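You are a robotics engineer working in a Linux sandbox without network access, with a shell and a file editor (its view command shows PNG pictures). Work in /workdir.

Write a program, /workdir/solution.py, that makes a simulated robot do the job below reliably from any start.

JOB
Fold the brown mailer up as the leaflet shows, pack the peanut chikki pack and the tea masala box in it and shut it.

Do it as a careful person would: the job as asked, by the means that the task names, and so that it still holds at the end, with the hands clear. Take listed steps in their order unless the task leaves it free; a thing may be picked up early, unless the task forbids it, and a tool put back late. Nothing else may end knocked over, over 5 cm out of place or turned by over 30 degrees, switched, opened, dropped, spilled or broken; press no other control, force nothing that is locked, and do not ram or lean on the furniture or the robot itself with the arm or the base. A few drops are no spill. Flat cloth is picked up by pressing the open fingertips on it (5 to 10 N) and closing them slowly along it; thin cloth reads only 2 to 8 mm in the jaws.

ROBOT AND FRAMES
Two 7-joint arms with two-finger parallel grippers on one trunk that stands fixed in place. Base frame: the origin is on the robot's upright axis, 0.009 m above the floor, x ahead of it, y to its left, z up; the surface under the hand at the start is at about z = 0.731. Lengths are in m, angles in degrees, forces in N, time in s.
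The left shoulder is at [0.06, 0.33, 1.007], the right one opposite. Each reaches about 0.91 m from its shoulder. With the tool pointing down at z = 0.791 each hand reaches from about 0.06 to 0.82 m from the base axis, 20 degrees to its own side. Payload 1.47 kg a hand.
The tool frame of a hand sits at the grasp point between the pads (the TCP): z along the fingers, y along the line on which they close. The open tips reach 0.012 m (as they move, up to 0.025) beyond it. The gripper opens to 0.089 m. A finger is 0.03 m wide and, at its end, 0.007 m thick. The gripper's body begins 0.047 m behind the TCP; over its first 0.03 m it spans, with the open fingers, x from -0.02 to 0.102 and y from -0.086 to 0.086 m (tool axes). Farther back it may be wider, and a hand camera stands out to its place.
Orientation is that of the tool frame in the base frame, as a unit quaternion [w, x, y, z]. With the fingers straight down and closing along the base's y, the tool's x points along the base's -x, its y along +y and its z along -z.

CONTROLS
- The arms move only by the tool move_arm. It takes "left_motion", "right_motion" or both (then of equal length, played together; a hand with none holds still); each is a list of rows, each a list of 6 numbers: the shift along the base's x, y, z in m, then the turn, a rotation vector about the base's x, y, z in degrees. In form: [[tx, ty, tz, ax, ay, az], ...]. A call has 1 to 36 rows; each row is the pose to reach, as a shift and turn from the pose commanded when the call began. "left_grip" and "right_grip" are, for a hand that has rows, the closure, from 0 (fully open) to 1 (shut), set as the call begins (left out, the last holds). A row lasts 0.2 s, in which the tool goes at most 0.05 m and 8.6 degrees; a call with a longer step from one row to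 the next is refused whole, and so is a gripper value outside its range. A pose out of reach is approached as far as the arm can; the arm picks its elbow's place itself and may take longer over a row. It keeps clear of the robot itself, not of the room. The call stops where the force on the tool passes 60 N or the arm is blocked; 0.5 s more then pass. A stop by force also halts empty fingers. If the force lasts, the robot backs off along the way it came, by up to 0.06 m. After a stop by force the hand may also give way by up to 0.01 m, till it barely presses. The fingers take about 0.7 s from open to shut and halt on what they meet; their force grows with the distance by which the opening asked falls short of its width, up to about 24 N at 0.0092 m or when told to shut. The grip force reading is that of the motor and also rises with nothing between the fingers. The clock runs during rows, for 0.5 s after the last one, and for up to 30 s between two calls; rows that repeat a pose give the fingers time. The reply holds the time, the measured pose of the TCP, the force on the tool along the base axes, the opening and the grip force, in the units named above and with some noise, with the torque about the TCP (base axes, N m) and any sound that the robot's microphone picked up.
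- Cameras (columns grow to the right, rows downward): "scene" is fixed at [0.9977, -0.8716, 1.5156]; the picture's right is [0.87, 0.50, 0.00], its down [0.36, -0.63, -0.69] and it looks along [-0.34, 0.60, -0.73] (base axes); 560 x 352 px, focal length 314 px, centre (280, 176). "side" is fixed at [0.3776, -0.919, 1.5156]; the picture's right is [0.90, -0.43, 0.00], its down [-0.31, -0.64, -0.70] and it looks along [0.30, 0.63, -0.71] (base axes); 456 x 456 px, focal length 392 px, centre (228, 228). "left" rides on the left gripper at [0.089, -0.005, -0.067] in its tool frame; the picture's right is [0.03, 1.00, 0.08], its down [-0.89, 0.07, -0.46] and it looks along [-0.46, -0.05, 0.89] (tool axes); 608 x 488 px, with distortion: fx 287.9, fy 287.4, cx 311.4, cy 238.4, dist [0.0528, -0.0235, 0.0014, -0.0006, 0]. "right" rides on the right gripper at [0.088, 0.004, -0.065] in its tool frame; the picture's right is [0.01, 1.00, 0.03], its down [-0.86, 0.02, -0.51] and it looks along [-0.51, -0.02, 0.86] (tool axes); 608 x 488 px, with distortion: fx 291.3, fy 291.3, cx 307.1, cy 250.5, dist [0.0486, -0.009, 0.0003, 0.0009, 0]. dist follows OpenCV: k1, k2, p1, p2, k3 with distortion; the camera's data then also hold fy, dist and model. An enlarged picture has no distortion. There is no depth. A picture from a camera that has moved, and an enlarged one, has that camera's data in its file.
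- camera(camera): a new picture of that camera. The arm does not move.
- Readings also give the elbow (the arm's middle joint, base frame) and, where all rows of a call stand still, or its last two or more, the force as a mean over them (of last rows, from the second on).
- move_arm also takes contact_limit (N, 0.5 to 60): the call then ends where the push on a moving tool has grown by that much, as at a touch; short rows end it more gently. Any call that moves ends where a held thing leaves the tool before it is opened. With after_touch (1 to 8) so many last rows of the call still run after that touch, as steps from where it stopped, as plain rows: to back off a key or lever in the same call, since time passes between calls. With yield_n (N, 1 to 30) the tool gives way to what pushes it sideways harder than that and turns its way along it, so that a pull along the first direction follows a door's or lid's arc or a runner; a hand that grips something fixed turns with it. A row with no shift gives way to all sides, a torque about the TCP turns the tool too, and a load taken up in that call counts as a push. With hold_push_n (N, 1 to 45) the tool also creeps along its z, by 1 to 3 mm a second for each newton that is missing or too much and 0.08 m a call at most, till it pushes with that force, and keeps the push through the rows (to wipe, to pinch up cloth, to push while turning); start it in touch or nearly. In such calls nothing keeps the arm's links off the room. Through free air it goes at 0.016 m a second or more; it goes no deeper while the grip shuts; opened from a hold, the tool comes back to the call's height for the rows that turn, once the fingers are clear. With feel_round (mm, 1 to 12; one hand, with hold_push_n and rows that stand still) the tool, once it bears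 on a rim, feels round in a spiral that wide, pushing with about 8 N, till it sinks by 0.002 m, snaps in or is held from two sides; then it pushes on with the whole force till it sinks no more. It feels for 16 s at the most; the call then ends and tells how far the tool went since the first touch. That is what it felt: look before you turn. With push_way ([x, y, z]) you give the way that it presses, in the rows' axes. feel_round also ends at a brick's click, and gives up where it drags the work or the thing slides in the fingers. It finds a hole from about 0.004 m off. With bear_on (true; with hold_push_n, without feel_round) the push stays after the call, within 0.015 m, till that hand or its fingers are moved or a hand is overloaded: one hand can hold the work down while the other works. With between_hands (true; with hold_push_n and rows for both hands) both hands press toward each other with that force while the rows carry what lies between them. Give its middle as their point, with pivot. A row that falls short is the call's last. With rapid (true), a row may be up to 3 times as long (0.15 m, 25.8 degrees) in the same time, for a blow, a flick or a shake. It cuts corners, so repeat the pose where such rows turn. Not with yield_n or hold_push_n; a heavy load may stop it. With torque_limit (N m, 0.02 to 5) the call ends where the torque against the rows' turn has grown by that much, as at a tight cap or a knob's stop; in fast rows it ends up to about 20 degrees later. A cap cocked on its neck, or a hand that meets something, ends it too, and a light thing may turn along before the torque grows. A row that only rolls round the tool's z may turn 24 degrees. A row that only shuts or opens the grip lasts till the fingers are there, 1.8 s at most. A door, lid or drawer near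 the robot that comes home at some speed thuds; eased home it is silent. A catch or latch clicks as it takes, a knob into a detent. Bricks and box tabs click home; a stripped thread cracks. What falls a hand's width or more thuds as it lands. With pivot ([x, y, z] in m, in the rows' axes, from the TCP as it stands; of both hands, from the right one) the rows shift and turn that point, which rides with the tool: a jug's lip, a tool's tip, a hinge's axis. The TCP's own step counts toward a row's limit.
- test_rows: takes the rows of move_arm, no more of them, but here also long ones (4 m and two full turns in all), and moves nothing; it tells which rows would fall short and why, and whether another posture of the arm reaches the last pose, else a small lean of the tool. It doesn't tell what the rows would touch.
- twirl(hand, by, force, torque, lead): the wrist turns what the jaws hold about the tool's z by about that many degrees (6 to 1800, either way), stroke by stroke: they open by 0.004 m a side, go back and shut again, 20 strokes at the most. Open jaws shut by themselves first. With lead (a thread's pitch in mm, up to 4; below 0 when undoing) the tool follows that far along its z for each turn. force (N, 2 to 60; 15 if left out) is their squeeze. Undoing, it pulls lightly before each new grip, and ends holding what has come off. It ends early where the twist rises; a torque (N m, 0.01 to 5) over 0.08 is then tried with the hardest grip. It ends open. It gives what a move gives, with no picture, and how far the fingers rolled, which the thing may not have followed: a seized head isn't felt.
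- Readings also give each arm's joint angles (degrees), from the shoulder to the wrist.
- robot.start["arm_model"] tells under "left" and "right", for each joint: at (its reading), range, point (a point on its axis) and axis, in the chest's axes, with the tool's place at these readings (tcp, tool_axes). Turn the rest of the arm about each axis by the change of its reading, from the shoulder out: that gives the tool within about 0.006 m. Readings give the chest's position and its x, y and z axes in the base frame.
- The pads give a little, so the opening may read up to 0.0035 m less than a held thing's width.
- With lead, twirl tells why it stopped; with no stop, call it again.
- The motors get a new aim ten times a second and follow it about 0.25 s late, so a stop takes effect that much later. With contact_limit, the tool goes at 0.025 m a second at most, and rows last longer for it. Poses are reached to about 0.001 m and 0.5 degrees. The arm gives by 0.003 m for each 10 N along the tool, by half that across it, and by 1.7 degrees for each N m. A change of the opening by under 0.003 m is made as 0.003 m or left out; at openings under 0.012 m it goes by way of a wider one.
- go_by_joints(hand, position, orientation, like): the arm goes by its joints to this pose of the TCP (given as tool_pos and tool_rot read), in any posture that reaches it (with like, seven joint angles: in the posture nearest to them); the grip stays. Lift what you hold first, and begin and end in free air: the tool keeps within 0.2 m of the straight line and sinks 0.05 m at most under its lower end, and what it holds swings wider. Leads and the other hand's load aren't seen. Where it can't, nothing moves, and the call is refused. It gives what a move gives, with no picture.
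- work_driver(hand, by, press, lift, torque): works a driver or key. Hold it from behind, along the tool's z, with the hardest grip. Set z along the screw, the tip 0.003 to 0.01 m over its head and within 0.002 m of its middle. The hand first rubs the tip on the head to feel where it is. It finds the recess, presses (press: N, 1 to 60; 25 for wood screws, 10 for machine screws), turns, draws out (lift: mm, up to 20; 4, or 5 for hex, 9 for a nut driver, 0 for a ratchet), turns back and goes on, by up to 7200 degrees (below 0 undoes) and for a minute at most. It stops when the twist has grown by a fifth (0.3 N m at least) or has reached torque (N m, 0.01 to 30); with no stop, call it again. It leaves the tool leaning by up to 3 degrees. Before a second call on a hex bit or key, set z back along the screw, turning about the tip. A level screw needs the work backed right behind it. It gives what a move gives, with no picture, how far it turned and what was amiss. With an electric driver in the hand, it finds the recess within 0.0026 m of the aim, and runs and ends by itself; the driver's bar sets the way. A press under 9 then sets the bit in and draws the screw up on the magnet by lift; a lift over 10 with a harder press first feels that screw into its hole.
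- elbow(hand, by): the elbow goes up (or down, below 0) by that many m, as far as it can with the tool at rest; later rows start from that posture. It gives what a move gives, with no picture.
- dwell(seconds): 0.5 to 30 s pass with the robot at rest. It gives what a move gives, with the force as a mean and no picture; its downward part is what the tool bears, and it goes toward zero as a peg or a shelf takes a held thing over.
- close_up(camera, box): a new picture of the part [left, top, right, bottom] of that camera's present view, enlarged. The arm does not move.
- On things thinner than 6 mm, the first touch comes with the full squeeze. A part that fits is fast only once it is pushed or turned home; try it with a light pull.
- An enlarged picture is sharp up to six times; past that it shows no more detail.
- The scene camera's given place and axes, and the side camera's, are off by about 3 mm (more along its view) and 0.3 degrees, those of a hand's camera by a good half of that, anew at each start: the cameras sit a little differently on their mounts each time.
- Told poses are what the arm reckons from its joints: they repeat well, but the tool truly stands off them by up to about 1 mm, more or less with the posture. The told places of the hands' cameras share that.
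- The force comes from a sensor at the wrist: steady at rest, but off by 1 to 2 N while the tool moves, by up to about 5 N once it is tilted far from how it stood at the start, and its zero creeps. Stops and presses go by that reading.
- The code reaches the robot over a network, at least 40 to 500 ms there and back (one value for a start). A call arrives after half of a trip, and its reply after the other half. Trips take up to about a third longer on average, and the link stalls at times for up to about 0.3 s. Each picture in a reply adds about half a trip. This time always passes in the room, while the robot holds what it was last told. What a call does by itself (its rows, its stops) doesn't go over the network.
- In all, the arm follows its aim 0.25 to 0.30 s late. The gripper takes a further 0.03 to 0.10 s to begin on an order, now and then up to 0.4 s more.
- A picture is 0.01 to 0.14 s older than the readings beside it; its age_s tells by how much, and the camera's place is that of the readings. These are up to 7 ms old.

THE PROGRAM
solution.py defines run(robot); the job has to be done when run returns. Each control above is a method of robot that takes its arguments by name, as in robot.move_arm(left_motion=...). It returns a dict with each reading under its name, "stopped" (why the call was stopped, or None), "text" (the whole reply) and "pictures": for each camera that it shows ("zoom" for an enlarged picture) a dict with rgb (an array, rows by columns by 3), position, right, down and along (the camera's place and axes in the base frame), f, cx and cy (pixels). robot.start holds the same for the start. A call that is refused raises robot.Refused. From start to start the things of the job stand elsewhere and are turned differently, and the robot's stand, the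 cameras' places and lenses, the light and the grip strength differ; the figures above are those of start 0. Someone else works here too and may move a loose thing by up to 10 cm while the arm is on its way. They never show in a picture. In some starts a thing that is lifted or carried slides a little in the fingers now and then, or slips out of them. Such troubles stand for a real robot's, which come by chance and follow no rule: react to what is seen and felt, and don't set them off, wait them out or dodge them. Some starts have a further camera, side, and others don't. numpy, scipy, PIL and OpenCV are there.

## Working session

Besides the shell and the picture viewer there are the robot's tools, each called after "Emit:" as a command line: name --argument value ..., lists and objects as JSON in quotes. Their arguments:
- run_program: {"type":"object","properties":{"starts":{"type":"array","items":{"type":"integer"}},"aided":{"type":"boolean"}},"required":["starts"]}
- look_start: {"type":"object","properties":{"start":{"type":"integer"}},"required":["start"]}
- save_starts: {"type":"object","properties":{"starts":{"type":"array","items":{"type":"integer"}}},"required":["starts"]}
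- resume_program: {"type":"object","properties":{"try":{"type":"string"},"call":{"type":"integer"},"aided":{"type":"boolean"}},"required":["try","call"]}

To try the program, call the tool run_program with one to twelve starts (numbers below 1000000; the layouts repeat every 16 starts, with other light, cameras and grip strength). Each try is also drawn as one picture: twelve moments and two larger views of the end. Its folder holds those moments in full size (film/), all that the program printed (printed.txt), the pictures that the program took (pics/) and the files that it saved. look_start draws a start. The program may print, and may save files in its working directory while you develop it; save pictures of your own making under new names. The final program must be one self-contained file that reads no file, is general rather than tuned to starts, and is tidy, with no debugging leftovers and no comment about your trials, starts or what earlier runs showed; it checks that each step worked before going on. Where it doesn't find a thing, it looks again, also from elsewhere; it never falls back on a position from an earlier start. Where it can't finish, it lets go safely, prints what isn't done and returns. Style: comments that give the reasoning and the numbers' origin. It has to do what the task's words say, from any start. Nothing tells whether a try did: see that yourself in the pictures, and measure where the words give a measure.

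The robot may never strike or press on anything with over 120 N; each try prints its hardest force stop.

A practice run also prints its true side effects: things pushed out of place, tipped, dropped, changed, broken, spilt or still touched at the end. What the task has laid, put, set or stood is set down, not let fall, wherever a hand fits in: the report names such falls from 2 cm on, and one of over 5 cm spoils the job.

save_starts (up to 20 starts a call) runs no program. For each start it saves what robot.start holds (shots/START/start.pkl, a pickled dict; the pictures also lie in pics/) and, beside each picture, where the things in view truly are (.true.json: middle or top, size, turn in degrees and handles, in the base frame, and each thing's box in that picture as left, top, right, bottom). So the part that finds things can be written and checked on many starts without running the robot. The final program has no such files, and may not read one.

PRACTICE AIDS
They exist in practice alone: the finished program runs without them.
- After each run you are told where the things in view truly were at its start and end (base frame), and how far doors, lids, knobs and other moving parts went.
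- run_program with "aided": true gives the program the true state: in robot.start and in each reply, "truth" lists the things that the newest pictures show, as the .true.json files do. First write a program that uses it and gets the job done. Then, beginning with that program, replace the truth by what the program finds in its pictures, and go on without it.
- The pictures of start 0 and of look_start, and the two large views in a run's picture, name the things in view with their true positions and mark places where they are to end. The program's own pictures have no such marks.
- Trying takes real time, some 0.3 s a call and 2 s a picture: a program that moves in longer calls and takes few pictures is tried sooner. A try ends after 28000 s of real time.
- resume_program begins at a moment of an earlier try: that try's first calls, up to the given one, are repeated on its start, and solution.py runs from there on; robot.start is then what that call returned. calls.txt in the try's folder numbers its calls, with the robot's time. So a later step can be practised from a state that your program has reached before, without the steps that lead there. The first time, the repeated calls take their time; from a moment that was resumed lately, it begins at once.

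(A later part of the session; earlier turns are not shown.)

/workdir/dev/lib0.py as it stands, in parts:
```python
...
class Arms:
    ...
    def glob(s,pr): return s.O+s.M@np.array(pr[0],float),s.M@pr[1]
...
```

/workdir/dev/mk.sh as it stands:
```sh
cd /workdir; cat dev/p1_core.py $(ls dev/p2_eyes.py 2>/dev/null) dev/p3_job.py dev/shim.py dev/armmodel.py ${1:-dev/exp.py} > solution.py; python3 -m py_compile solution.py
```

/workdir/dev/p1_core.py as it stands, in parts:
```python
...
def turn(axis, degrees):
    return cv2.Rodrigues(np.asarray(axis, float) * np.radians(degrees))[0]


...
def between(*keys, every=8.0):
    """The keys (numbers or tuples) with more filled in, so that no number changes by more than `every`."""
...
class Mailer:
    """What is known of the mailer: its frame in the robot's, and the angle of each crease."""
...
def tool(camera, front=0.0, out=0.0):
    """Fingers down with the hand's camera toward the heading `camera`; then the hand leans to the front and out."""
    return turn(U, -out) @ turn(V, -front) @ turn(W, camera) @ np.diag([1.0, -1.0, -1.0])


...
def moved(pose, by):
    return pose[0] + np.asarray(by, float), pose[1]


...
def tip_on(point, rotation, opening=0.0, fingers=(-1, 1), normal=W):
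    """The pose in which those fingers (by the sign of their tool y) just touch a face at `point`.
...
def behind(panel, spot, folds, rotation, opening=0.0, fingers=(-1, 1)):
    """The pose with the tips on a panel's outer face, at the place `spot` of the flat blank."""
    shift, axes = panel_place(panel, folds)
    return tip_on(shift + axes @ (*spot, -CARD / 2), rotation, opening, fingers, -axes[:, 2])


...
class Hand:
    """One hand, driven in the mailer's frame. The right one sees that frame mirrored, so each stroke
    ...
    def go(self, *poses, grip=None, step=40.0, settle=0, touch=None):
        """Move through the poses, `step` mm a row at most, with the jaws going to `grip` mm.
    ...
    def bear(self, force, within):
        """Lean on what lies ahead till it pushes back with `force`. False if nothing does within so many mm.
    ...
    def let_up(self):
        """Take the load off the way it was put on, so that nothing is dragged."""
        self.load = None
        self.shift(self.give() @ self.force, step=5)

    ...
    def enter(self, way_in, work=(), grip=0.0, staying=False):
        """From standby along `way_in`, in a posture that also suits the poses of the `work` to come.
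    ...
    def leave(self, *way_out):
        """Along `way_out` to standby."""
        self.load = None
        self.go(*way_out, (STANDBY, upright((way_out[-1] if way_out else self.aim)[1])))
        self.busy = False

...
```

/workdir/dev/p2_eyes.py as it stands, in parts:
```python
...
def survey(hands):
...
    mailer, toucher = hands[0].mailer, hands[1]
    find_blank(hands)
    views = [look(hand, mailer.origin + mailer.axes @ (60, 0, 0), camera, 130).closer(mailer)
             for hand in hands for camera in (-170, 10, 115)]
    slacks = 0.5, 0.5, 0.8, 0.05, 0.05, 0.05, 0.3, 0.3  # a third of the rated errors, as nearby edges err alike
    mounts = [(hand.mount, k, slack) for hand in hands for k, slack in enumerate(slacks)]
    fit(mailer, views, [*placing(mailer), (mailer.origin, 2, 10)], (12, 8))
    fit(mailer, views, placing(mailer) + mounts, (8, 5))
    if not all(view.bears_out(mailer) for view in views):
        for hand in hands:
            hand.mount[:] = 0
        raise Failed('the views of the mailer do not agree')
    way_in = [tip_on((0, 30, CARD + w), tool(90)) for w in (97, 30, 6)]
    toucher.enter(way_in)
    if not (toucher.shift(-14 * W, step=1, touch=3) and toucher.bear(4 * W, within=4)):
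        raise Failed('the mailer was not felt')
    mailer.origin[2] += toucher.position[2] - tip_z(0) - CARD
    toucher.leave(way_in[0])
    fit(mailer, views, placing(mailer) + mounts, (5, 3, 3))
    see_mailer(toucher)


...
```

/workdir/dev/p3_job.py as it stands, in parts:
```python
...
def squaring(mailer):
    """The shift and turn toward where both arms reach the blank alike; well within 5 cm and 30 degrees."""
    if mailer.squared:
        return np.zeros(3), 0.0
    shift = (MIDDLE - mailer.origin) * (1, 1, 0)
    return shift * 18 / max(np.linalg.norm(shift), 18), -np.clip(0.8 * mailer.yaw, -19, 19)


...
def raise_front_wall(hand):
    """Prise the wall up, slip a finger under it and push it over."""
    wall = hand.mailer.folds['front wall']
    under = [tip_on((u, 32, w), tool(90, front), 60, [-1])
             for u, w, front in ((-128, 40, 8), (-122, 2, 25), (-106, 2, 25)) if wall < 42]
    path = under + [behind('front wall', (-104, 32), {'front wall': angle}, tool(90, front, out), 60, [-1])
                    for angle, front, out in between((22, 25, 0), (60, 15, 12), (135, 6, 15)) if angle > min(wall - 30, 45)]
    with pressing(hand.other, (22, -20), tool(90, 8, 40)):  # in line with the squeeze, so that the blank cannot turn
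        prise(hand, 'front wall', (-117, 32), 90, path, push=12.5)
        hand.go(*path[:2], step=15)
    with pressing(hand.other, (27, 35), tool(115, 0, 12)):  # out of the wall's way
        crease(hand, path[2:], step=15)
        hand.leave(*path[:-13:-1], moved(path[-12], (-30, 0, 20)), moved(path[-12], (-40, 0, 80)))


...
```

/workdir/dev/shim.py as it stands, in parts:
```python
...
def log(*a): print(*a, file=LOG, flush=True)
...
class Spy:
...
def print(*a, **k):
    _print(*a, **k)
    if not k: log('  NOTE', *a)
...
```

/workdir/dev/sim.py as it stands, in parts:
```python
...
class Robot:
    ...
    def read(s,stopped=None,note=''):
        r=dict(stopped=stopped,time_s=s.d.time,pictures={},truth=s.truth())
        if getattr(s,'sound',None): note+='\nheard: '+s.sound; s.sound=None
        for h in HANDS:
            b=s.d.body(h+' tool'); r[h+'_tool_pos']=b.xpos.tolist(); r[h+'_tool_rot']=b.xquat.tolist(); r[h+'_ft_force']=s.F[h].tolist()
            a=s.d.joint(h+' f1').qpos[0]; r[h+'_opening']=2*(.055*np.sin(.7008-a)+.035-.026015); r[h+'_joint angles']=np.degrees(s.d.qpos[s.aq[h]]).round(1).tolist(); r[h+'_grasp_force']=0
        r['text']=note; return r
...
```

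```bash
cd /workdir && sed -n '331,$p' dev/p3_job.py
```

```text
        if not hand.bear(26 * W, within=10) or hand.clicks or hand.position[2] < 38.5:  # a level ridge stops it at 37
            break
        hand.go((hand.aim[0], turn(V, 7) @ hand.aim[1]), hand.aim, settle=2)
    hand.let_up()
    hand.go(hand.aim, grip=WALL + 6, settle=3)
    hand.bear(28 * W, within=12)
    hand.let_up()


def lock_wall(hand, hold):
    """Each hand locks one wall, so the clicks that it has heard are those of that wall's two tabs."""
    with hold:
        for _ in range(4):
            try:
                roll_in(hand)
            except Failed:
                hand.back_out()
            if hand.clicks:
                return
    raise Failed('the tabs did not click')


def lock_first_wall(hand):
    """Held ears can keep the ridge up a little, so it is pressed once more when they are free."""
    lock_wall(hand, holding_ears(hand.other))
    way_in = [tip_on((u, 88, RIDGE + w), tool(90, 10)) for u, w in ((-40, 80), (-8, 25), (-8, 5))]
    hand.enter(way_in)
    if not (hand.bear(3 * W, within=10) and hand.bear(25 * W, within=6)):
        raise Failed('the ridge was not felt')
    hand.let_up()
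    hand.leave(*way_in[::-1])


def lock_second_wall(hand):
    lock_wall(hand, pressing(hand.other, (0, 50), tool(90, 3, 12)))


# ---------------------------------------------------------------- the packs

def holding(pack, point, rotation, lean=15):
    """The pose with the middle of the pack's underside at `point`, turned by `rotation` from along u.
    The hand leans toward its camera, so that in the box both stay clear of the lid."""
    return tips_at(point + rotation @ (lean / 7.5, 0, 6), rotation @ tool(180, lean), pack.size[1])


def camera_end(hand, pack):
    """The heading of the pack's end that the camera goes over: the inward one, away from other things,
    unless the box stands there."""
    end = (hand.side * pack.yaw + 160) % 180 - 160 - hand.side * hand.mailer.yaw
    u, v, _ = hand.local(pack.origin) + 115 * heading(end)
    over_box = hand.mailer.raised('lid') and -80 < u < 90 + 224 * cos(hand.mailer.folds['back wall']) and v < 150
    return end + 180 if over_box and end < -35 else end


def hemmed_in(hand, pack):
    """Whether the box leaves no room for the open jaws."""
    return hand.mailer.raised('lid') and hand.local(pack.origin)[1] < 195


def pick_up(hand, pack, grasp, way):
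    hand.enter([moved(grasp, w * W) for w in (150, pack.size[2] + 15, 0)], way, grip=pack.size[1] + 30)
    hand.go(grasp, grip=pack.size[1] - 5, settle=3)
    hand.carrying = hand.opening > pack.size[1] - 4.3
    if not hand.carrying:
        raise Failed('nothing was between the fingers')


def release(hand, pack):
    hand.carrying = False
    pack.origin = np.r_[hand.measured()[0][:2], pack.origin[2]]
    hand.go(hand.aim, grip=hand.opening + 7, settle=2)
    hand.leave(moved(hand.aim, -90 * hand.aim[1][:, 2]), moved(hand.aim, (-60, 30, 150)))


def slide(hand, pack, way):
    """Draw the pack along with the fingertips on its top, where it cannot be taken by its sides."""
    top = tip_on(hand.local(pack.origin) + pack.size[2] * W, tool(-150, 16))
    hand.enter([moved(top, (-40, 0, 130)), moved(top, 60 * W), moved(top, 15 * W)], [moved(top, way)])
    hand.shift(-25 * W, step=2, touch=2)
    if not hand.bear(6 * W, within=6):
        raise Failed(f'the {pack.name} was not felt')
    hand.shift(way, step=8, settle=2)
    hand.let_up()
    hand.leave(moved(hand.aim, 60 * W), moved(hand.aim, (-40, 0, 130)))
    pack.origin = pack.origin + hand.axes @ way


def bring(hand, pack, spot):
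    """Shift the pack to `spot`, just clear of the table. The hand leans toward the robot, to reach farther."""
    place, end = hand.local(pack.origin), camera_end(hand, pack)
    way = (spot - place) * (1, 1, 0)
    if hemmed_in(hand, pack):
        slide(hand, pack, way)
        return
    grasp = holding(pack, place + 2 * W, turn(W, end + 180), -15 * cos(end + hand.side * hand.mailer.yaw))
    pick_up(hand, pack, grasp, [moved(grasp, way)])
    hand.go(moved(grasp, 5 * W), moved(grasp, way + 5 * W), step=15)
    hand.shift(-5 * W, touch=4)
    release(hand, pack)


def footprint(hand, pack):
    """Points along the pack's long sides, from its middle."""
    return grid(np.linspace(-0.5, 0.5, 5), (-0.5, 0.5), 0) * pack.size @ turn(W, pack.yaw).T @ hand.axes


def in_the_way(hand, points, margin=0):
    """Whether any of the points lies where the blank, or a hand lower than a pack, will come:
    round the blank, outside the wing, and where the hand leans out to get under the side wall."""
    shift, twist = squaring(hand.mailer)
    for part in (0, 0.5, 1):
        u, v, _ = ((points - part * shift @ hand.axes) @ turn(W, part * hand.side * twist)).T
        for u0, u1, v1 in ((-135, 290, 215), (-70, 70, 245), (145, 285, 250), (-65, 45, 330 * part)):
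            if np.any((u0 - margin < u) & (u < u1 + margin) & (v < v1 + margin)):
                return True
    return False


def work_on(hand, pack, next_move, *arguments):
    """Look at the pack and make the next move with it, till there is none left to make."""
    for _ in range(8):
        see_pack(hand, pack)
        hand = hand_beside(hand, pack.origin)
        try:
            if not next_move(hand, pack, *arguments):
                return
        except (Failed, hand.robot.Refused) as trouble:
            print(f'Trying the {pack.name} again: {trouble}.')
            let_go(hand)
        see_mailer(hand)
    raise Failed(f'the {pack.name} could not be brought to its place')


def move_aside(hand, pack):
    """Bring the pack to the nearest free spot that is no nearer the table's front edge than the mailer is."""
    place, rim = hand.local(pack.origin), footprint(hand, pack)
    if not in_the_way(hand, place + rim):
        return False
    spots = [spot for spot in grid(np.arange(-200, 300, 10), np.arange(200, 420, 10), 0)
             if (hand.axes @ spot)[0] > 0 and not in_the_way(hand, spot + rim, 8)]
    bring(hand, pack, min(spots, key=lambda spot: np.linalg.norm(spot - place) + np.linalg.norm(spot)))
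    return True


def clear_away(hand, pack):
    work_on(hand, pack, move_aside)


def move_in(hand, pack, half):
    """One move toward the pack's spot in the left (1) or right (-1) `half` of the box. Against the back wall and
    35 mm off the middle, it leaves room for the other pack, and for the flap and wings, which nearly reach the floor."""
    place, length = hand.local(pack.origin), np.ptp(footprint(hand, pack)[:, 0])
    across, beside = 35 * half * hand.side, np.array([0, 285, 20])
    if abs(place[0]) < 54 and abs(place[1]) < 93:
        if place[0] - length / 2 > min(-46, 49 - length) and abs(place[1] - across) < 12:
            return False
        bring(hand, pack, np.array([52.5 - length / 2, across, 0]))
        return True

    end, u = camera_end(hand, pack), 52 - pack.size[0] / 2
    grasp = holding(pack, place, turn(W, end + 180))
    if hemmed_in(hand, pack) or not hand.reaches([moved(grasp, 35 * W), grasp]):
        bring(hand, pack, beside)
        return True

    tilt = turn(U, 9 * np.sign(across))  # lifts the far knuckle over the side wall
    low = [moved(grasp, (0, v, 20)) for v in (0, max(beside[1] - place[1], 0))]
    low += [holding(pack, beside, turn(W, angle)) for angle in between(end + 180, 0)]
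    over = [holding(pack, point, tilt)
            for point in ((u - 25, 170, 25), (u - 25, 150, 85), (u - 12, across, 85), (u, across, 76))]
    down = holding(pack, (u + 1, across, CARD + pack.size[1] / 2 * sin(9) + 0.5), tilt)
    pick_up(hand, pack, grasp, [*low, *over, down])
    hand.go(*low, *over)
    hand.go(moved(down, 12 * W), moved(down, 2 * U), touch=4)
    if hand.position[2] > down[0][2] + 14:  # caught on the rim: lay it on the table and take it anew
        hand.go(*over[::-1], low[-1])
        hand.shift(-22 * W, touch=4)
    release(hand, pack)
    return True


# ---------------------------------------------------------------- the lid

def fold_flap(hand):
    """Pinch the flap from the side and turn it about its crease. It is left springing outward, at about 64 degrees:
    its push against the front wall is what keeps the lid shut."""
    def at(flap, spot=(252, 63)):
        return pinching('tuck flap', spot, {'back wall': 89, 'tuck flap': flap}, tool(180, 0, 90))

    first = hand.mailer.folds['tuck flap']
    bend = [at(flap) for flap in between(first, 112)]
    with holding_box(hand.other):
        # Coming and going by the flap's free edge keeps the level wrist away from tall things beside the work.
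        hand.enter([moved(at(first, (320, 105)), 30 * W), at(first, (285, 85)), bend[0]], bend, grip=70)
        hand.pinch(bend[0])
        crease(hand, bend)
        hand.go(*[at(flap) for flap in between(112, 64)])
        hand.go(hand.aim, grip=30)
        hand.leave(at(64, (262, 88)), moved(at(64, (290, 98)), 70 * W))


def fold_wing(hand):
    """Push the wing round from behind. Where the mailer's side faces away from the robot, the hand comes
    that much more from the front, to stay within the arm's reach."""
    askew = max(-hand.side * hand.mailer.yaw, 0)
    keys = (85, -3, -15 - askew / 2, 0), (90, 3, 30, 0), (89, 0, 90, 20), (86, -4, 148, 52)
    path = [behind('left lid wing', (163, 124), {'back wall': wall, 'lid': lid, 'left lid wing': wing},
                   turn(W, max(round_, askew)) @ tool(90, 0, 62)) for wall, lid, wing, round_ in between(*keys)]
    with holding_box(hand.other):
        sweep(hand, path, (0, 35, 65))


def shut_lid(hand):
    """With one fingertip on the lid and one on the flap, bring the lid down with the flap bent in past the
    front wall's rim. Once the flap is in, one finger presses the lid home."""
    def astride(lid, flap, front, out, opening=38):
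        folds, grip = {'back wall': 88, 'lid': lid, 'tuck flap': flap}, tool(90, front, out)
        shift, flap_axes = panel_place('tuck flap', folds)
        normals = np.array([panel_place('lid', folds)[1][:, 2], flap_axes[:, 2], V])
        from_crease = np.linalg.solve(normals, (-CARD / 2, -CARD / 2 + opening * normals[1] @ grip[:, 1], 0))
        return put(shift + flap_axes @ (221, 0, 0) + from_crease, grip, (12, opening / 2, tip_z(opening)))

    def on_lid(lid):
        shift, axes = panel_place('lid', {'back wall': 88, 'lid': lid})
        return put(shift + axes @ (192, 0, -CARD / 2), tool(90, 30), (12, 27, tip_z(54)))

    keys = (0, 100, -3, 25), (35, 108, 16, 12), (55, 118, 28, 3), (67, 116, 36, 0), (73, 104, 36, 0)
    path = [astride(*key) for key in between(*keys, every=4) if key[0] > min(hand.mailer.folds['lid'] - 5, 70)]
    # Only a side wall's ridge stays free of the lid; the finger comes to it from the front, past the wing.
    with pressing(hand.other, (0, 88.5), tool(0, 0, 45), RIDGE, opening=16, approach=(-35, 35, 80), force=26):
        hand.enter([moved(path[0], (0, 60, 50)), moved(path[0], (8, 0, 35))], path, grip=38)
        if hand.go(moved(path[0], 8 * U), *path, touch=16):  # the creases take about 7 N
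            raise Failed('the lid caught on the rim')
        hand.go(on_lid(75), grip=54)
        crease(hand, [on_lid(84), on_lid(94)], touch=14)
        if hand.position[2] > on_lid(90)[0][2]:
            raise Failed('the lid did not go home')
        hand.leave(moved(hand.aim, (-10, 0, 60)))


# ---------------------------------------------------------------- the job

def nearer_first(hands):
    """The hands, the one first that has less far to reach to its wing of the lid."""
    return sorted(hands, key=lambda hand: np.linalg.norm(hand.local(hand.arm.shoulder) - (176, 136, 0)))


def fold_up(hands, packs):
    for hand in hands:
        hand.shift((LOOKOUT - hand.aim[0][2]) * W)
    persist(hands[0], survey, hands)
    near, far = nearer_first(hands)
    for pack in packs:
        clear_away(near, pack)
    raised = {'left outer wall': 53, 'left wall top': 35, 'left inner wall': 15}
    locked = {'left outer wall': 89.5, 'left wall top': 91, 'left inner wall': 88, 'front wall': 89, 'back wall': 89}
    for hand, stroke, rest, within in (
            (near, raise_back_wall, {'back wall': 62, 'left lid wing': 27}, 14),
            (near, flatten_wing, {'left lid wing': 2, 'back wall': 70}, 12),
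            (near, raise_front_wall, {'front wall': 74}, 14),
            (near, fold_back_ear, {'left back ear': 91, 'back wall': 61}, 16),
            (near, fold_front_ear, {'left front ear': 92, 'front wall': 65}, 16),
            (far, fold_back_ear, {'left back ear': 91}, 16),
            (far, fold_front_ear, {'left front ear': 92}, 16),
            (far, raise_outer_wall, raised, 18),
            (far, lock_first_wall, locked, 8),
            (near, raise_outer_wall, raised, 18),
            (near, lock_second_wall, locked, 8)):
        fold(hand, stroke, rest, within, packs)


def fill(hands, packs):
    """Each hand reaches over to the far half of the box, where its tilt brings it no nearer the other arm."""
    half = -hand_beside(hands[0], packs[0].origin).side
    for pack, its_half in zip(packs, (half, -half)):
        work_on(hands[0], pack, move_in, its_half)


def shut(hands, packs):
    near, far = nearer_first(hands)
    fold(near, fold_flap, {'tuck flap': 64}, 20)
    fold(near, fold_wing, {'left lid wing': 91}, 14)
    fold(far, fold_wing, {'left lid wing': 91}, 14)
    fold(far, shut_lid, {'lid': 89.5, 'tuck flap': 89}, 12)  # the last 10 degrees hardly show; they are felt


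def run(robot):
    mailer = Mailer()
    hands = Hand(robot, mailer, 'left'), Hand(robot, mailer, 'right')
    hands[0].other, hands[1].other = hands[::-1]
    packs = Pack('peanut chikki pack', ORANGE, (1.0, 1.15, 1.3)), Pack('tea masala box', GREEN, (0.1, 0.17))
    stages = [('folding the mailer up', fold_up), ('packing it', fill), ('shutting it', shut)]
    try:
        while stages:
            stages[0][1](hands, packs)
            del stages[0]
    except (Failed, robot.Refused) as trouble:
        print(f'Stopped, as {trouble}. Not done: {", ".join(what for what, _ in stages)}.')
    finally:
        let_go(hands[0])
```

```bash
cd /workdir && python3 - <<'E'
import glob,re,numpy as np
for d in sorted(glob.glob('runs/06[158]_*/log.txt')):
    P=[]
    for l in open(d):
        m=re.search(r'SEEN.*\| \[([^\]]*)\] (-?[\d.]+)',l)
        if m: P.append([*map(float,m[1].split()),float(m[2])])
    P=np.array(P)
    if len(P)<10: continue
    print(d[5:-8],'yaw0 %.0f'%P[0,3],'dyaw',' '.join('%.0f'%x for x in P[:,3]-P[0,3]),'| shift %.0f'%np.linalg.norm(P[-1,:2]-P[0,:2]))
E
```

```text
061_start130 yaw0 -4 dyaw 0 0 0 0 0 0 0 0 0 0 | shift 0
061_start133 yaw0 -25 dyaw 0 0 0 0 0 19 19 20 20 24 24 24 24 24 24 24 24 24 24 24 24 24 24 24 24 24 23 24 24 25 25 25 25 24 24 25 | shift 16
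061_start137 yaw0 -7 dyaw 0 0 0 0 0 6 6 7 7 11 11 11 11 11 11 11 11 11 11 11 11 11 11 11 12 12 12 14 14 14 14 14 14 14 14 14 | shift 23
061_start138 yaw0 -0 dyaw 0 0 -0 -0 -0 -1 -1 -4 -4 -4 -4 -4 -4 -4 -3 -3 -3 -3 -3 -3 -3 -3 -3 -4 -3 -5 -5 -5 -5 -5 -5 -5 -5 -5 | shift 15
061_start141 yaw0 17 dyaw 0 0 -0 -14 -14 -15 -15 -17 -17 -17 -17 -17 -17 -17 -17 -17 -17 -17 -17 -17 -17 -17 -17 -17 -17 -18 -18 -18 -18 -17 -17 -17 -17 -17 | shift 17
061_start142 yaw0 2 dyaw 0 0 -0 -0 0 -0 -1 -1 -2 -2 -3 -3 -3 -3 -3 -3 -3 -2 -3 -3 -3 -3 -3 -3 -3 -3 -3 -2 -4 -4 -4 -4 -3 -4 -3 -4 -4 | shift 17
065_start130 yaw0 -4 dyaw 0 0 0 -0 -0 3 3 2 2 0 0 -4 -4 -4 -4 -4 -4 -4 -4 -4 -4 -4 -4 -4 -4 -4 -4 -4 -5 -4 -4 -4 -5 -5 -5 -5 -5 -5 | shift 27
065_start143 yaw0 -42 dyaw 0 0 0 0 19 19 21 21 23 23 24 24 24 23 24 23 24 23 24 23 24 23 24 23 24 24 23 22 23 23 23 23 22 22 22 | shift 19
065_start149 yaw0 -25 dyaw 0 0 0 0 0 19 19 20 20 22 22 22 22 22 22 22 22 22 22 22 22 22 22 22 22 22 21 22 22 22 22 22 22 22 22 22 | shift 14
065_start155 yaw0 -16 dyaw 0 0 0 0 0 14 14 15 15 16 16 16 21 21 21 21 21 21 21 21 21 21 21 21 22 22 22 22 22 22 23 23 23 23 23 22 23 23 23 | shift 12
068_start161 yaw0 -21 dyaw 0 0 0 0 0 17 17 18 18 21 22 21 22 22 22 21 21 21 21 21 21 21 22 21 22 22 22 21 21 21 21 22 22 21 21 21 | shift 18
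068_start163 yaw0 17 dyaw 0 0 -0 0 -0 -14 -14 -15 -15 -16 -16 -16 -16 -16 -16 -16 -16 -16 -16 -16 -17 -16 -16 -16 -16 -17 -16 -16 -16 -16 -16 -16 -16 -16 -16 -16 | shift 13
068_start164 yaw0 -20 dyaw 0 0 0 0 17 17 18 18 21 21 21 21 21 21 21 21 21 21 21 21 21 21 21 21 29 30 29 29 29 29 29 29 29 29 29 | shift 30
068_start166 yaw0 3 dyaw 0 0 -0 0 -0 -3 -3 -4 -4 -7 -7 -7 -7 -7 -7 -7 -7 -7 -7 -7 -7 -8 -8 -8 -8 -8 -8 -9 -10 -9 -10 -9 -9 -10 -10 -10 | shift 18
068_start167 yaw0 -34 dyaw 0 0 -0 0 0 20 20 21 21 28 28 28 28 29 28 29 28 28 28 28 29 29 29 30 30 30 31 31 30 30 30 30 30 30 30 30 30 | shift 21
```

```bash
cd /workdir; cat dev/exp8.py | head -40; tail -5 runs/068_start167/calls.txt; tail -4 runs/068_start167/log.txt
```

```text
def run(robot):
    global DIGITS; DIGITS = 1
    robot = Spy(robot); robot.verbose = 0
    mailer = Mailer(); hands = Hand(robot, mailer, 'left'), Hand(robot, mailer, 'right'); hands[0].other, hands[1].other = hands[::-1]
    mailer.origin[:], mailer.yaw = (575.3, .4, 737.2), 4.8
    hand = hands[0]; hand.zero = hand.reading('ft_force') - hand.axes @ (-2.1, .5, 24.6)
    def H(tag, r): log(tag, r.get('time_s'), [l for l in r['text'].split('\n') if 'heard' in l or 'click' in l], [k for k in r if not k.startswith(('left', 'right'))])
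    def T():
        rep = robot.camera(camera='scene'); H('camera', rep)
        true_state(robot, mailer, (), take=False, th={t['name'].replace('brown mailer ', ''): t for t in rep['truth']})
    H('start', robot.start); T()
    for k in range(3):
        position, rotation = hand.aim
        hand.go((position, turn(V, 7) @ rotation), hand.aim, settle=2); H('rock', hand.reply)
        time.sleep(3); H('dwell', robot.dwell(seconds=.5)); T()
        hand.bear(26 * W, within=10); H('bear', hand.reply)
581 1276.5 s move_arm
582 1279.5 s go_by_joints
583 1280.8 s move_arm
584 1281.0 s camera
585 1281.8 s close_up
#578  crease<shut_lid l [-53.4 -12.4  69.8] F [-1.8 -0.5  2.1] o53.6  
#583 swing_to look<see_mailer l [-59.7 140.4 330.1] F [-0.5 -0.5  0.2] o53.6  
#584  look<see_mailer l [-60.2 139.6 330. ] F [-0.3 -0.7  0.1] o88.7  
  SEEN #586 bw=92 fw=89 lbe=92 lfe=94 liw=88 llw=91 low=90 lwt=91 l=86 rbe=95 rfe=93 riw=88 rlw=90 row=90 rwt=90 tf=89 | [597.2 -44.6 745. ] -4.8 
```

```bash
cd /workdir && awk '/SEEN/{n++} n>=23 && n<25' runs/068_start164/log.txt | cut -c1-170 | head -70
```

```text
  SEEN #385 bw=88 fw=87 lbe=93 lfe=93 liw=88 low=89 lwt=91 rbe=93 rfe=89 riw=15 rlw=3 row=50 rwt=26 | [595.4 -56.3 731. ] 0.4 
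#393 swing_to look<see_mailer r [-48.9 145.1 330.3] F [ 0.7 -0.2  0.4] o88.8  
  SEEN #395 bw=88 fw=87 lbe=93 lfe=93 liw=88 low=89 lwt=91 rbe=93 rfe=89 riw=15 rlw=3 row=50 rwt=25 | [595.1 -55.7 731. ] 0.4 
#399  roll_in<lock_wall r [ -1.4 104.5  77. ] F [-0.1  0.7  0.6] o50.0  
#400  roll_in<lock_wall r [-1.  83.3 56.3] F [-0.   1.3  2.2] o50.3  
#401  roll_in<lock_wall r [-1.9 80.4 54.4] F [-0.1  2.2  2.8] o46.2  
#402  roll_in<lock_wall r [-2.1 78.1 52.2] F [-0.1  2.3  2.6] o41.1  
#403  roll_in<lock_wall r [-2.3 77.1 50. ] F [0.5 2.8 3.8] o36.6  
  NOTE #404 'stopped in row 1 (right hand): the held thing left the tool ['stopped in row 1 (right hand): the held thing left the tool; the commanded pose is now the meas
#406  roll_in<lock_wall r [-1.7 78.  47. ] F [-3.2  2.4  3.3] o31.4  
#407  roll_in<lock_wall r [-1.5 79.9 46.4] F [-2.5  2.   8.9] o27.8  
#408  roll_in<lock_wall r [-1.4 80.8 46.6] F [-5.   1.3 11.1] o25.2  
#409  roll_in<lock_wall r [-1.2 86.4 47.2] F [-0.8 -2.3  4.2] o16.3  
#410  roll_in<lock_wall r [-0.9 89.2 47.1] F [ 0.8 -0.2  5. ] o9.6  
#411 BEAR press_home r [-1.1 89.3 46.6] [ 0.  0. 26.] F [-1.2  0.3 22.6] True o9.6 
#412  press_home<roll_in r [-0.6 89.2 46. ] F [-0.8 -0.2 20.8] o9.6  
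#413 BEAR press_home r [-0.6 89.3 45.7] [ 0.  0. 26.] F [-0.2  0.8 24.9] True o9.6 
#414  press_home<roll_in r [-0.1 89.3 44.5] F [ 0.9 -0.3 23.3] o9.6 ['heard: click, click'] 
#414 BEAR press_home r [-0.1 89.3 44.5] [ 0.  0. 26.] F [ 0.9 -0.3 23.3] True o9.6 
#416  press_home<roll_in r [-1.5 90.1 44.2] F [-0.2  0.3 -0.4] o16.3  
#419 BEAR press_home r [-2.6 89.6 37.4] [ 0.  0. 28.] F [ 0.6 -0.7 26.3] True o16.3 
#421  roll_in<lock_wall r [-3.  90.3 38.2] F [-0.1  0.7  2. ] o24.4  
#425 swing_to look<see_mailer r [-47.9 145.5 329.7] F [ 0.  -0.2  0.4] o24.4  
#426  look<see_mailer r [-48.6 144.8 330. ] F [ 0.1 -0.1  0.1] o88.8  
```

```bash
cd /workdir && awk '/SEEN/{n++} n>=25 && n<29' runs/068_start164/log.txt | cut -c1-190 | head -40; echo; awk '/SEEN/{n++} n>=8 && n<11' runs/068_start167/log.txt | cut -c1-190 | head -40; sed -n '420,428p' runs/068_start164/calls.txt
```

```text
  SEEN #428 bw=89 fw=89 lbe=93 lfe=93 liw=88 low=90 lwt=91 rbe=93 rfe=89 riw=88 rlw=3 row=90 rwt=91 | [603.3 -44.7 731. ] 8.7 
#429  look<see_pack r [-130.2  259.7  330.1] F [ 0.6 -0.4  0. ] o88.8  
#430 swing_to look<see_pack l [115.9 324.1 330. ] F [-0.6  0.4 -0.1] o0.0  
#431  look<see_pack l [116.  324.  329.8] F [-0.7  0.4  0. ] o88.8  
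  PACK p #433 [139.4 341.7   0. ] 76 [86.4 40.  18.9]
#437  pick_up<move_in l [138.2 337.1  29. ] F [ 0.1 -0.  -0.1] o40.3  
#438  move_in<work_on l [  4.4 -30.2 104.6] F [ 1.6 -0.8 -2.1] o40.3  
#439  move_in<work_on l [  7.6 -30.2  35.4] F [ 1.8 -0.9 -2.2] o40.3  
#440  release<move_in l [  7.5 -30.1  35.2] F [ 2.1 -0.9 -1.4] o46.6  
#442 swing_to look<see_mailer l [-25.4 150.8 330.1] F [ 0.7 -0.4  0.4] o46.6  
#443  look<see_mailer l [-25.4 150.7 330.1] F [ 0.9 -0.3  0.2] o88.8  
  SEEN #445 bw=90 fw=90 lbe=93 lfe=92 liw=88 low=89 lwt=91 rbe=93 rfe=89 riw=88 rlw=2 row=90 rwt=91 | [607.9 -44.6 731. ] 9.9 
#446  look<see_pack l [-130.2  259.7  329.8] F [ 0.9 -0.6  0.2] o88.8  
#447 swing_to look<see_pack r [ -5.5   6.3 330.4] F [-0.1  0.1 -0.1] o88.8  
  PACK p #449 [  7.2 -34.    0. ] 179 [87.6 40.1 18.6]
#450 swing_to look<see_pack r [-46.3 349.  329.7] F [ 0.   0.  -0.1] o88.8  
  PACK t #452 [ -37.  -371.4    0. ] 49 [77.  43.3 19.1]
#456  pick_up<move_in r [-34.  368.7  28.9] F [ 0.3 -0.  -0.1] o42.9  
#457  move_in<work_on r [ 10.  -30.2 104.4] F [-0.2  0.3 -0.8] o42.9  
#458  move_in<work_on r [ 12.8 -29.9  35. ] F [-0.8  0.5  0.2] o42.9  
#459  release<move_in r [ 12.8 -29.9  35. ] F [-0.4  0.4  0. ] o50.0  
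#461 swing_to look<see_mailer r [-71.7 135.2 329.4] F [-0.3  0.4 -0.2] o50.0  
#462  look<see_mailer r [-72.5 134.5 329.5] F [-0.3  0.4 -0.2] o88.8  
  SEEN #464 bw=89 fw=89 lbe=93 lfe=92 liw=88 low=90 lwt=91 rbe=93 rfe=89 riw=88 rlw=3 row=90 rwt=91 | [609.9 -44.2 731. ] 9.1 
#465  look<see_pack r [-130.9  259.9  329.7] F [-0.3 -0.  -0.3] o88.8  
#466 swing_to look<see_pack l [-37.7  40.3 329.3] F [ 0.8 -0.5 -0.1] o88.8  
  PACK t #468 [15.7 35.   0. ] 1 [74.4 41.8 18.9]
#472  pinch<holding_box r [-54.9  54.2  64.1] F [-0.2  0.2  0.2] o3.0  
#475 swing_to look<see_mailer l [-25.  151.1 329.9] F [ 0.6 -0.5  0.2] o88.8  
  SEEN #477 bw=90 fw=91 lbe=93 lfe=92 liw=88 low=89 lwt=91 rbe=93 rfe=89 riw=88 rlw=2 row=90 rwt=91 | [608.9 -44.3 731. ] 9.1 
#481  pinch<fold_flap l [ 56.9  87.6 200. ] F [0.  0.1 0.3] o3.0  
#482  crease<fold_flap l [ 26.7  87.4 158.5] F [-2.1  1.4  2.9] o3.3  
#484  fold_flap<fold l [ 29.1  87.6 183.1] F [0.  0.7 2.7] o3.0  
#485  fold_flap<fold l [ 29.4  87.2 182.3] F [-0.1  0.1 -0.1] o30.0  
#488  holding_box<__exit__ r [-53.9  54.4  63.6] F [-0.   0.2  0. ] o18.1  
#490 swing_to look<see_mailer l [-23.9 150.8 330. ] F [-4.5  0.5  0.1] o30.0  
#491  look<see_mailer l [-24.  151.  330.1] F [-4.4  0.6 -0.1] o88.4  

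  SEEN #143 bw=71 rlw=2 | [589.5 -47.2 745. ] -13.5 
#150 swing_to look<see_mailer r [-13.3 152.3 330.7] F [-0.4  0.2 -0.4] o88.7  
  SEEN #152 bw=71 rlw=2 | [589.4 -47.1 745. ] -13.5 
#159  prise<raise_front_wall r [-85.8  32.2  21. ] F [0.3 0.  0. ] o74.7  
#160  prise<raise_front_wall r [-79.9  32.2  18.7] F [-4.6  1.1  1.3] o76.0  
#166  prise<raise_front_wall r [-44.4  33.7  70.9] F [-8.3  0.4  6.1] o77.2  
#167  prise r [-81.8  36.9  68.7] F [0.2 0.1 0. ] o60.1  
#168  raise_front_wall<fold r [-100.1   32.7   35.4] F [ 0.6  0.1 -0.2] o60.1  
#177  crease<raise_front_wall r [ 6.9 37.3 65.4] F [-3.2 -0.4  1.1] o60.8  
#182 swing_to look<see_mailer r [-11.9 151.6 329.8] F [ 0.2  0.1 -0.1] o60.1  
#183  look<see_mailer r [-12.  151.9 329. ] F [ 0.3  0.2 -0.2] o88.7  
  SEEN #185 bw=64 fw=72 rlw=3 | [596.6 -50.3 745. ] -6.0 
#192 swing_to look<see_mailer r [-32.1 149.8 329.8] F [ 0.1 -0.  -0.1] o88.7  
420 859.0 s move_arm
421 861.8 s move_arm
422 863.4 s move_arm
423 866.9 s move_arm
424 873.3 s go_by_joints
425 874.7 s move_arm
426 874.8 s camera
427 875.5 s close_up
428 877.2 s move_arm
```

```bash
cd /workdir && cat > dev/exp9.py <<'E'
def run(robot):
    robot = Spy(robot); robot.verbose = 0
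    mailer = Mailer(); hands = Hand(robot, mailer, 'left'), Hand(robot, mailer, 'right'); hands[0].other, hands[1].other = hands[::-1]
    mailer.origin[:], mailer.yaw = (597.2, -44.6, 745.), -4.8
    hand = hands[0]
    way = [tip_on((0, 0, 67 + w), tool(0), 80) for w in (90, 30, 5)]
    hand.enter(way, grip=80); print(hand.bear(3 * W, within=12), hand.bear(6 * W, within=6))
    p, R = hand.aim
    hand.go(*[(p + (10 * k, 40 * k, 0), turn(W, 22 * k) @ R) for k in np.linspace(0, 1, 12)])
    hand.let_up(); hand.leave(moved(hand.aim, 80 * W))
E
sh dev/mk.sh dev/exp9.py
```

```text
(no output)
```

Emit:
resume_program --try "068_start167" --call 585

```text
start 167: the program ran to its end; ended at 1304 s after 11 calls; force stops 0; side effects: none; picture: runs/069_start167/film.png
truly, at the start (base frame, m): brown mailer middle [0.594, -0.065, 0.747], turned -124.0 degrees; peanut chikki pack middle [0.636, 0.237, 0.753], turned -107.0 degrees; brown mailer inside top [0.597, -0.068, 0.748], turned -124.0 degrees; tea masala box middle [0.6, -0.372, 0.755], turned -83.0 degrees; brown mailer right inner wall middle [0.484, -0.226, 0.747], turned to 0.0 degrees (shut 90.0, open 0.0); brown mailer right wall top middle [0.504, -0.197, 0.747], turned to 0.0 degrees (shut 90.0, open 0.0); brown mailer front wall middle [0.523, -0.017, 0.747], turned to 0.0 degrees (shut 90.0, open 0.0); brown mailer left front ear middle [0.588, 0.076, 0.747], turned to -0.0 degrees (shut 90.0, open 0.0); brown mailer right outer wall middle [0.523, -0.168, 0.747], turned to -0.0 degrees (shut 90.0, open 0.0); brown mailer right back ear middle [0.599, -0.207, 0.747], turned to 0.0 degrees (shut 90.0, open 0.0); brown mailer right front ear middle [0.46, -0.112, 0.747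], turned to -0.0 degrees (shut 90.0, open 0.0); brown mailer left outer wall middle [0.664, 0.038, 0.747], turned to -0.0 degrees (shut 90.0, open 0.0); brown mailer left wall top middle [0.684, 0.067, 0.747], turned to 0.0 degrees (shut 90.0, open 0.0); wheat flour canister middle [0.479, -0.561, 0.798], turned -112.0 degrees; brown mailer right lid wing middle [0.674, -0.248, 0.747], turned to 0.0 degrees (shut 90.0, open 0.0); brown mailer left inner wall middle [0.703, 0.095, 0.747], turned to 0.0 degrees (shut 90.0, open 0.0)
truly, at the end (base frame, m): brown mailer middle [0.61, -0.006, 0.747], turned -75.0 degrees; peanut chikki pack middle [0.623, -0.038, 0.756], turned -165.0 degrees; brown mailer inside top [0.614, -0.005, 0.748], turned -75.0 degrees; tea masala box middle [0.609, 0.029, 0.758], turned 16.0 degrees; brown mailer left wall top middle [0.587, 0.081, 0.81], turned to 87.5 degrees (shut 90.0, open 0.0); brown mailer left front ear middle [0.557, 0.073, 0.777], turned to 89.5 degrees (shut 90.0, open 0.0); brown mailer left outer wall middle [0.586, 0.084, 0.778], turned to 89.6 degrees (shut 90.0, open 0.0); brown mailer left lid wing middle [0.59, 0.073, 0.784], turned to 91.2 degrees (shut 90.0, open 0.0); brown mailer left inner wall middle [0.588, 0.077, 0.779], turned to 91.8 degrees (shut 90.0, open 0.0); brown mailer left back ear middle [0.615, 0.088, 0.776], turned to 89.5 degrees (shut 90.0, open 0.0); brown mailer lid middle [0.61, -0.006, 0.807], turned to 91.5 degrees (shut 90.0, open 0.0); brown mailer right front ear middle [0.604, -0.101, 0.777], turned to 89.5 degrees (shut 90.0, open 0.0); brown mailer right wall top middle [0.633, -0.093, 0.81], turned to 91.4 degrees (shut 90.0, open 0.0); brown mailer front wall middle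 [0.557, -0.02, 0.778], turned to 89.4 degrees (shut 90.0, open 0.0); brown mailer tuck flap middle [0.56, -0.019, 0.777], turned to 88.1 degrees (shut 90.0, open 0.0); wheat flour canister middle [0.479, -0.561, 0.798], turned -112.0 degrees
truly, parts that move: brown mailer right inner wall turns from 90 (shut) to 0 (open) degrees: 0 at the start, 0 to 107.1 on the way, 87.9 at the end; brown mailer right wall top turns from 90 (shut) to 0 (open) degrees: 0 at the start, 0 to 98.8 on the way, 91.4 at the end; brown mailer front wall turns from 90 (shut) to 0 (open) degrees: 0 at the start, 0 to 124.4 on the way, 89.4 at the end; brown mailer left front ear turns from 90 (shut) to 0 (open) degrees: -0 at the start, -0 to 161.3 on the way, 89.5 at the end; brown mailer right outer wall turns from 90 (shut) to 0 (open) degrees: -0 at the start, -0 to 90.4 on the way, 89.6 at the end; brown mailer right back ear turns from 90 (shut) to 0 (open) degrees: 0 at the start, 0 to 158.2 on the way, 89.5 at the end; brown mailer right front ear turns from 90 (shut) to 0 (open) degrees: -0 at the start, -0 to 158.1 on the way, 89.5 at the end; brown mailer left outer wall turns from 90 (shut) to 0 (open) degrees: -0 at the start, -0 to 101.4 on the way, 89.6 at the end
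True True
```

```bash
cd /workdir && python3 - <<'E'
p='dev/p3_job.py'; s=open(p).read()
a="""    path = under + [behind('front wall', (-104, 32), {'front wall': angle}, tool(90, front, out), 60, [-1])
                    for angle, front, out in between((22, 25, 0), (60, 15, 12), (135, 6, 15)) if angle > min(wall - 30, 45)]
"""
b="""    keys = (22, 25, 0), (60, 15, 12), (135, 6, 15)
    path = under + [behind('front wall', (-104, 32), {'front wall': angle}, tool(90, front, out), 60, [-1])
                    for angle, front, out in between(*keys) if angle > min(wall - 30, 45)]
"""
assert a in s; s=s.replace(a,b)
a='''    """One move toward the pack's spot in the left (1) or right (-1) `half` of the box. Against the back wall and
    35 mm off the middle, it leaves room for the other pack, and for the flap and wings, which nearly reach the floor."""
'''
b='''    """One move toward the pack's spot in the left (1) or right (-1) `half` of the box. Against the back wall and
    35 mm off the middle, it leaves room for the other pack, and for flap and wings, which nearly reach the floor."""
'''
assert a in s; s=s.replace(a,b)
a='''"""The shift and turn toward where both arms reach the blank alike; well within 5 cm and 30 degrees."""'''
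b='''"""The small shift and turn that bring the blank toward where both arms reach it alike."""'''
assert a in s; s=s.replace(a,b)
open(p,'w').write(s)
p='dev/p2_eyes.py'; s=open(p).read()
a='''    """Measure where the blank lies. Views from three sides also tell each camera's errors: its mount's turn with
    the hand and its arm's do not. A touch gives the height, which pictures from above tell poorly."""'''
b='''    """Measure where the blank lies. Views from three sides also tell each camera's errors, since those of its mount
    turn with the hand and those of its arm do not. A touch gives the height, which pictures from above tell poorly."""'''
assert a in s; s=s.replace(a,b)
open(p,'w').write(s)
E
cat dev/p1_core.py dev/p2_eyes.py dev/p3_job.py | awk 'length>120{print NR": "length}'; wc -c dev/exp.py; sh dev/mk.sh; grep -c "reckoning" solution.py
```

```text
1 dev/exp.py
3
```

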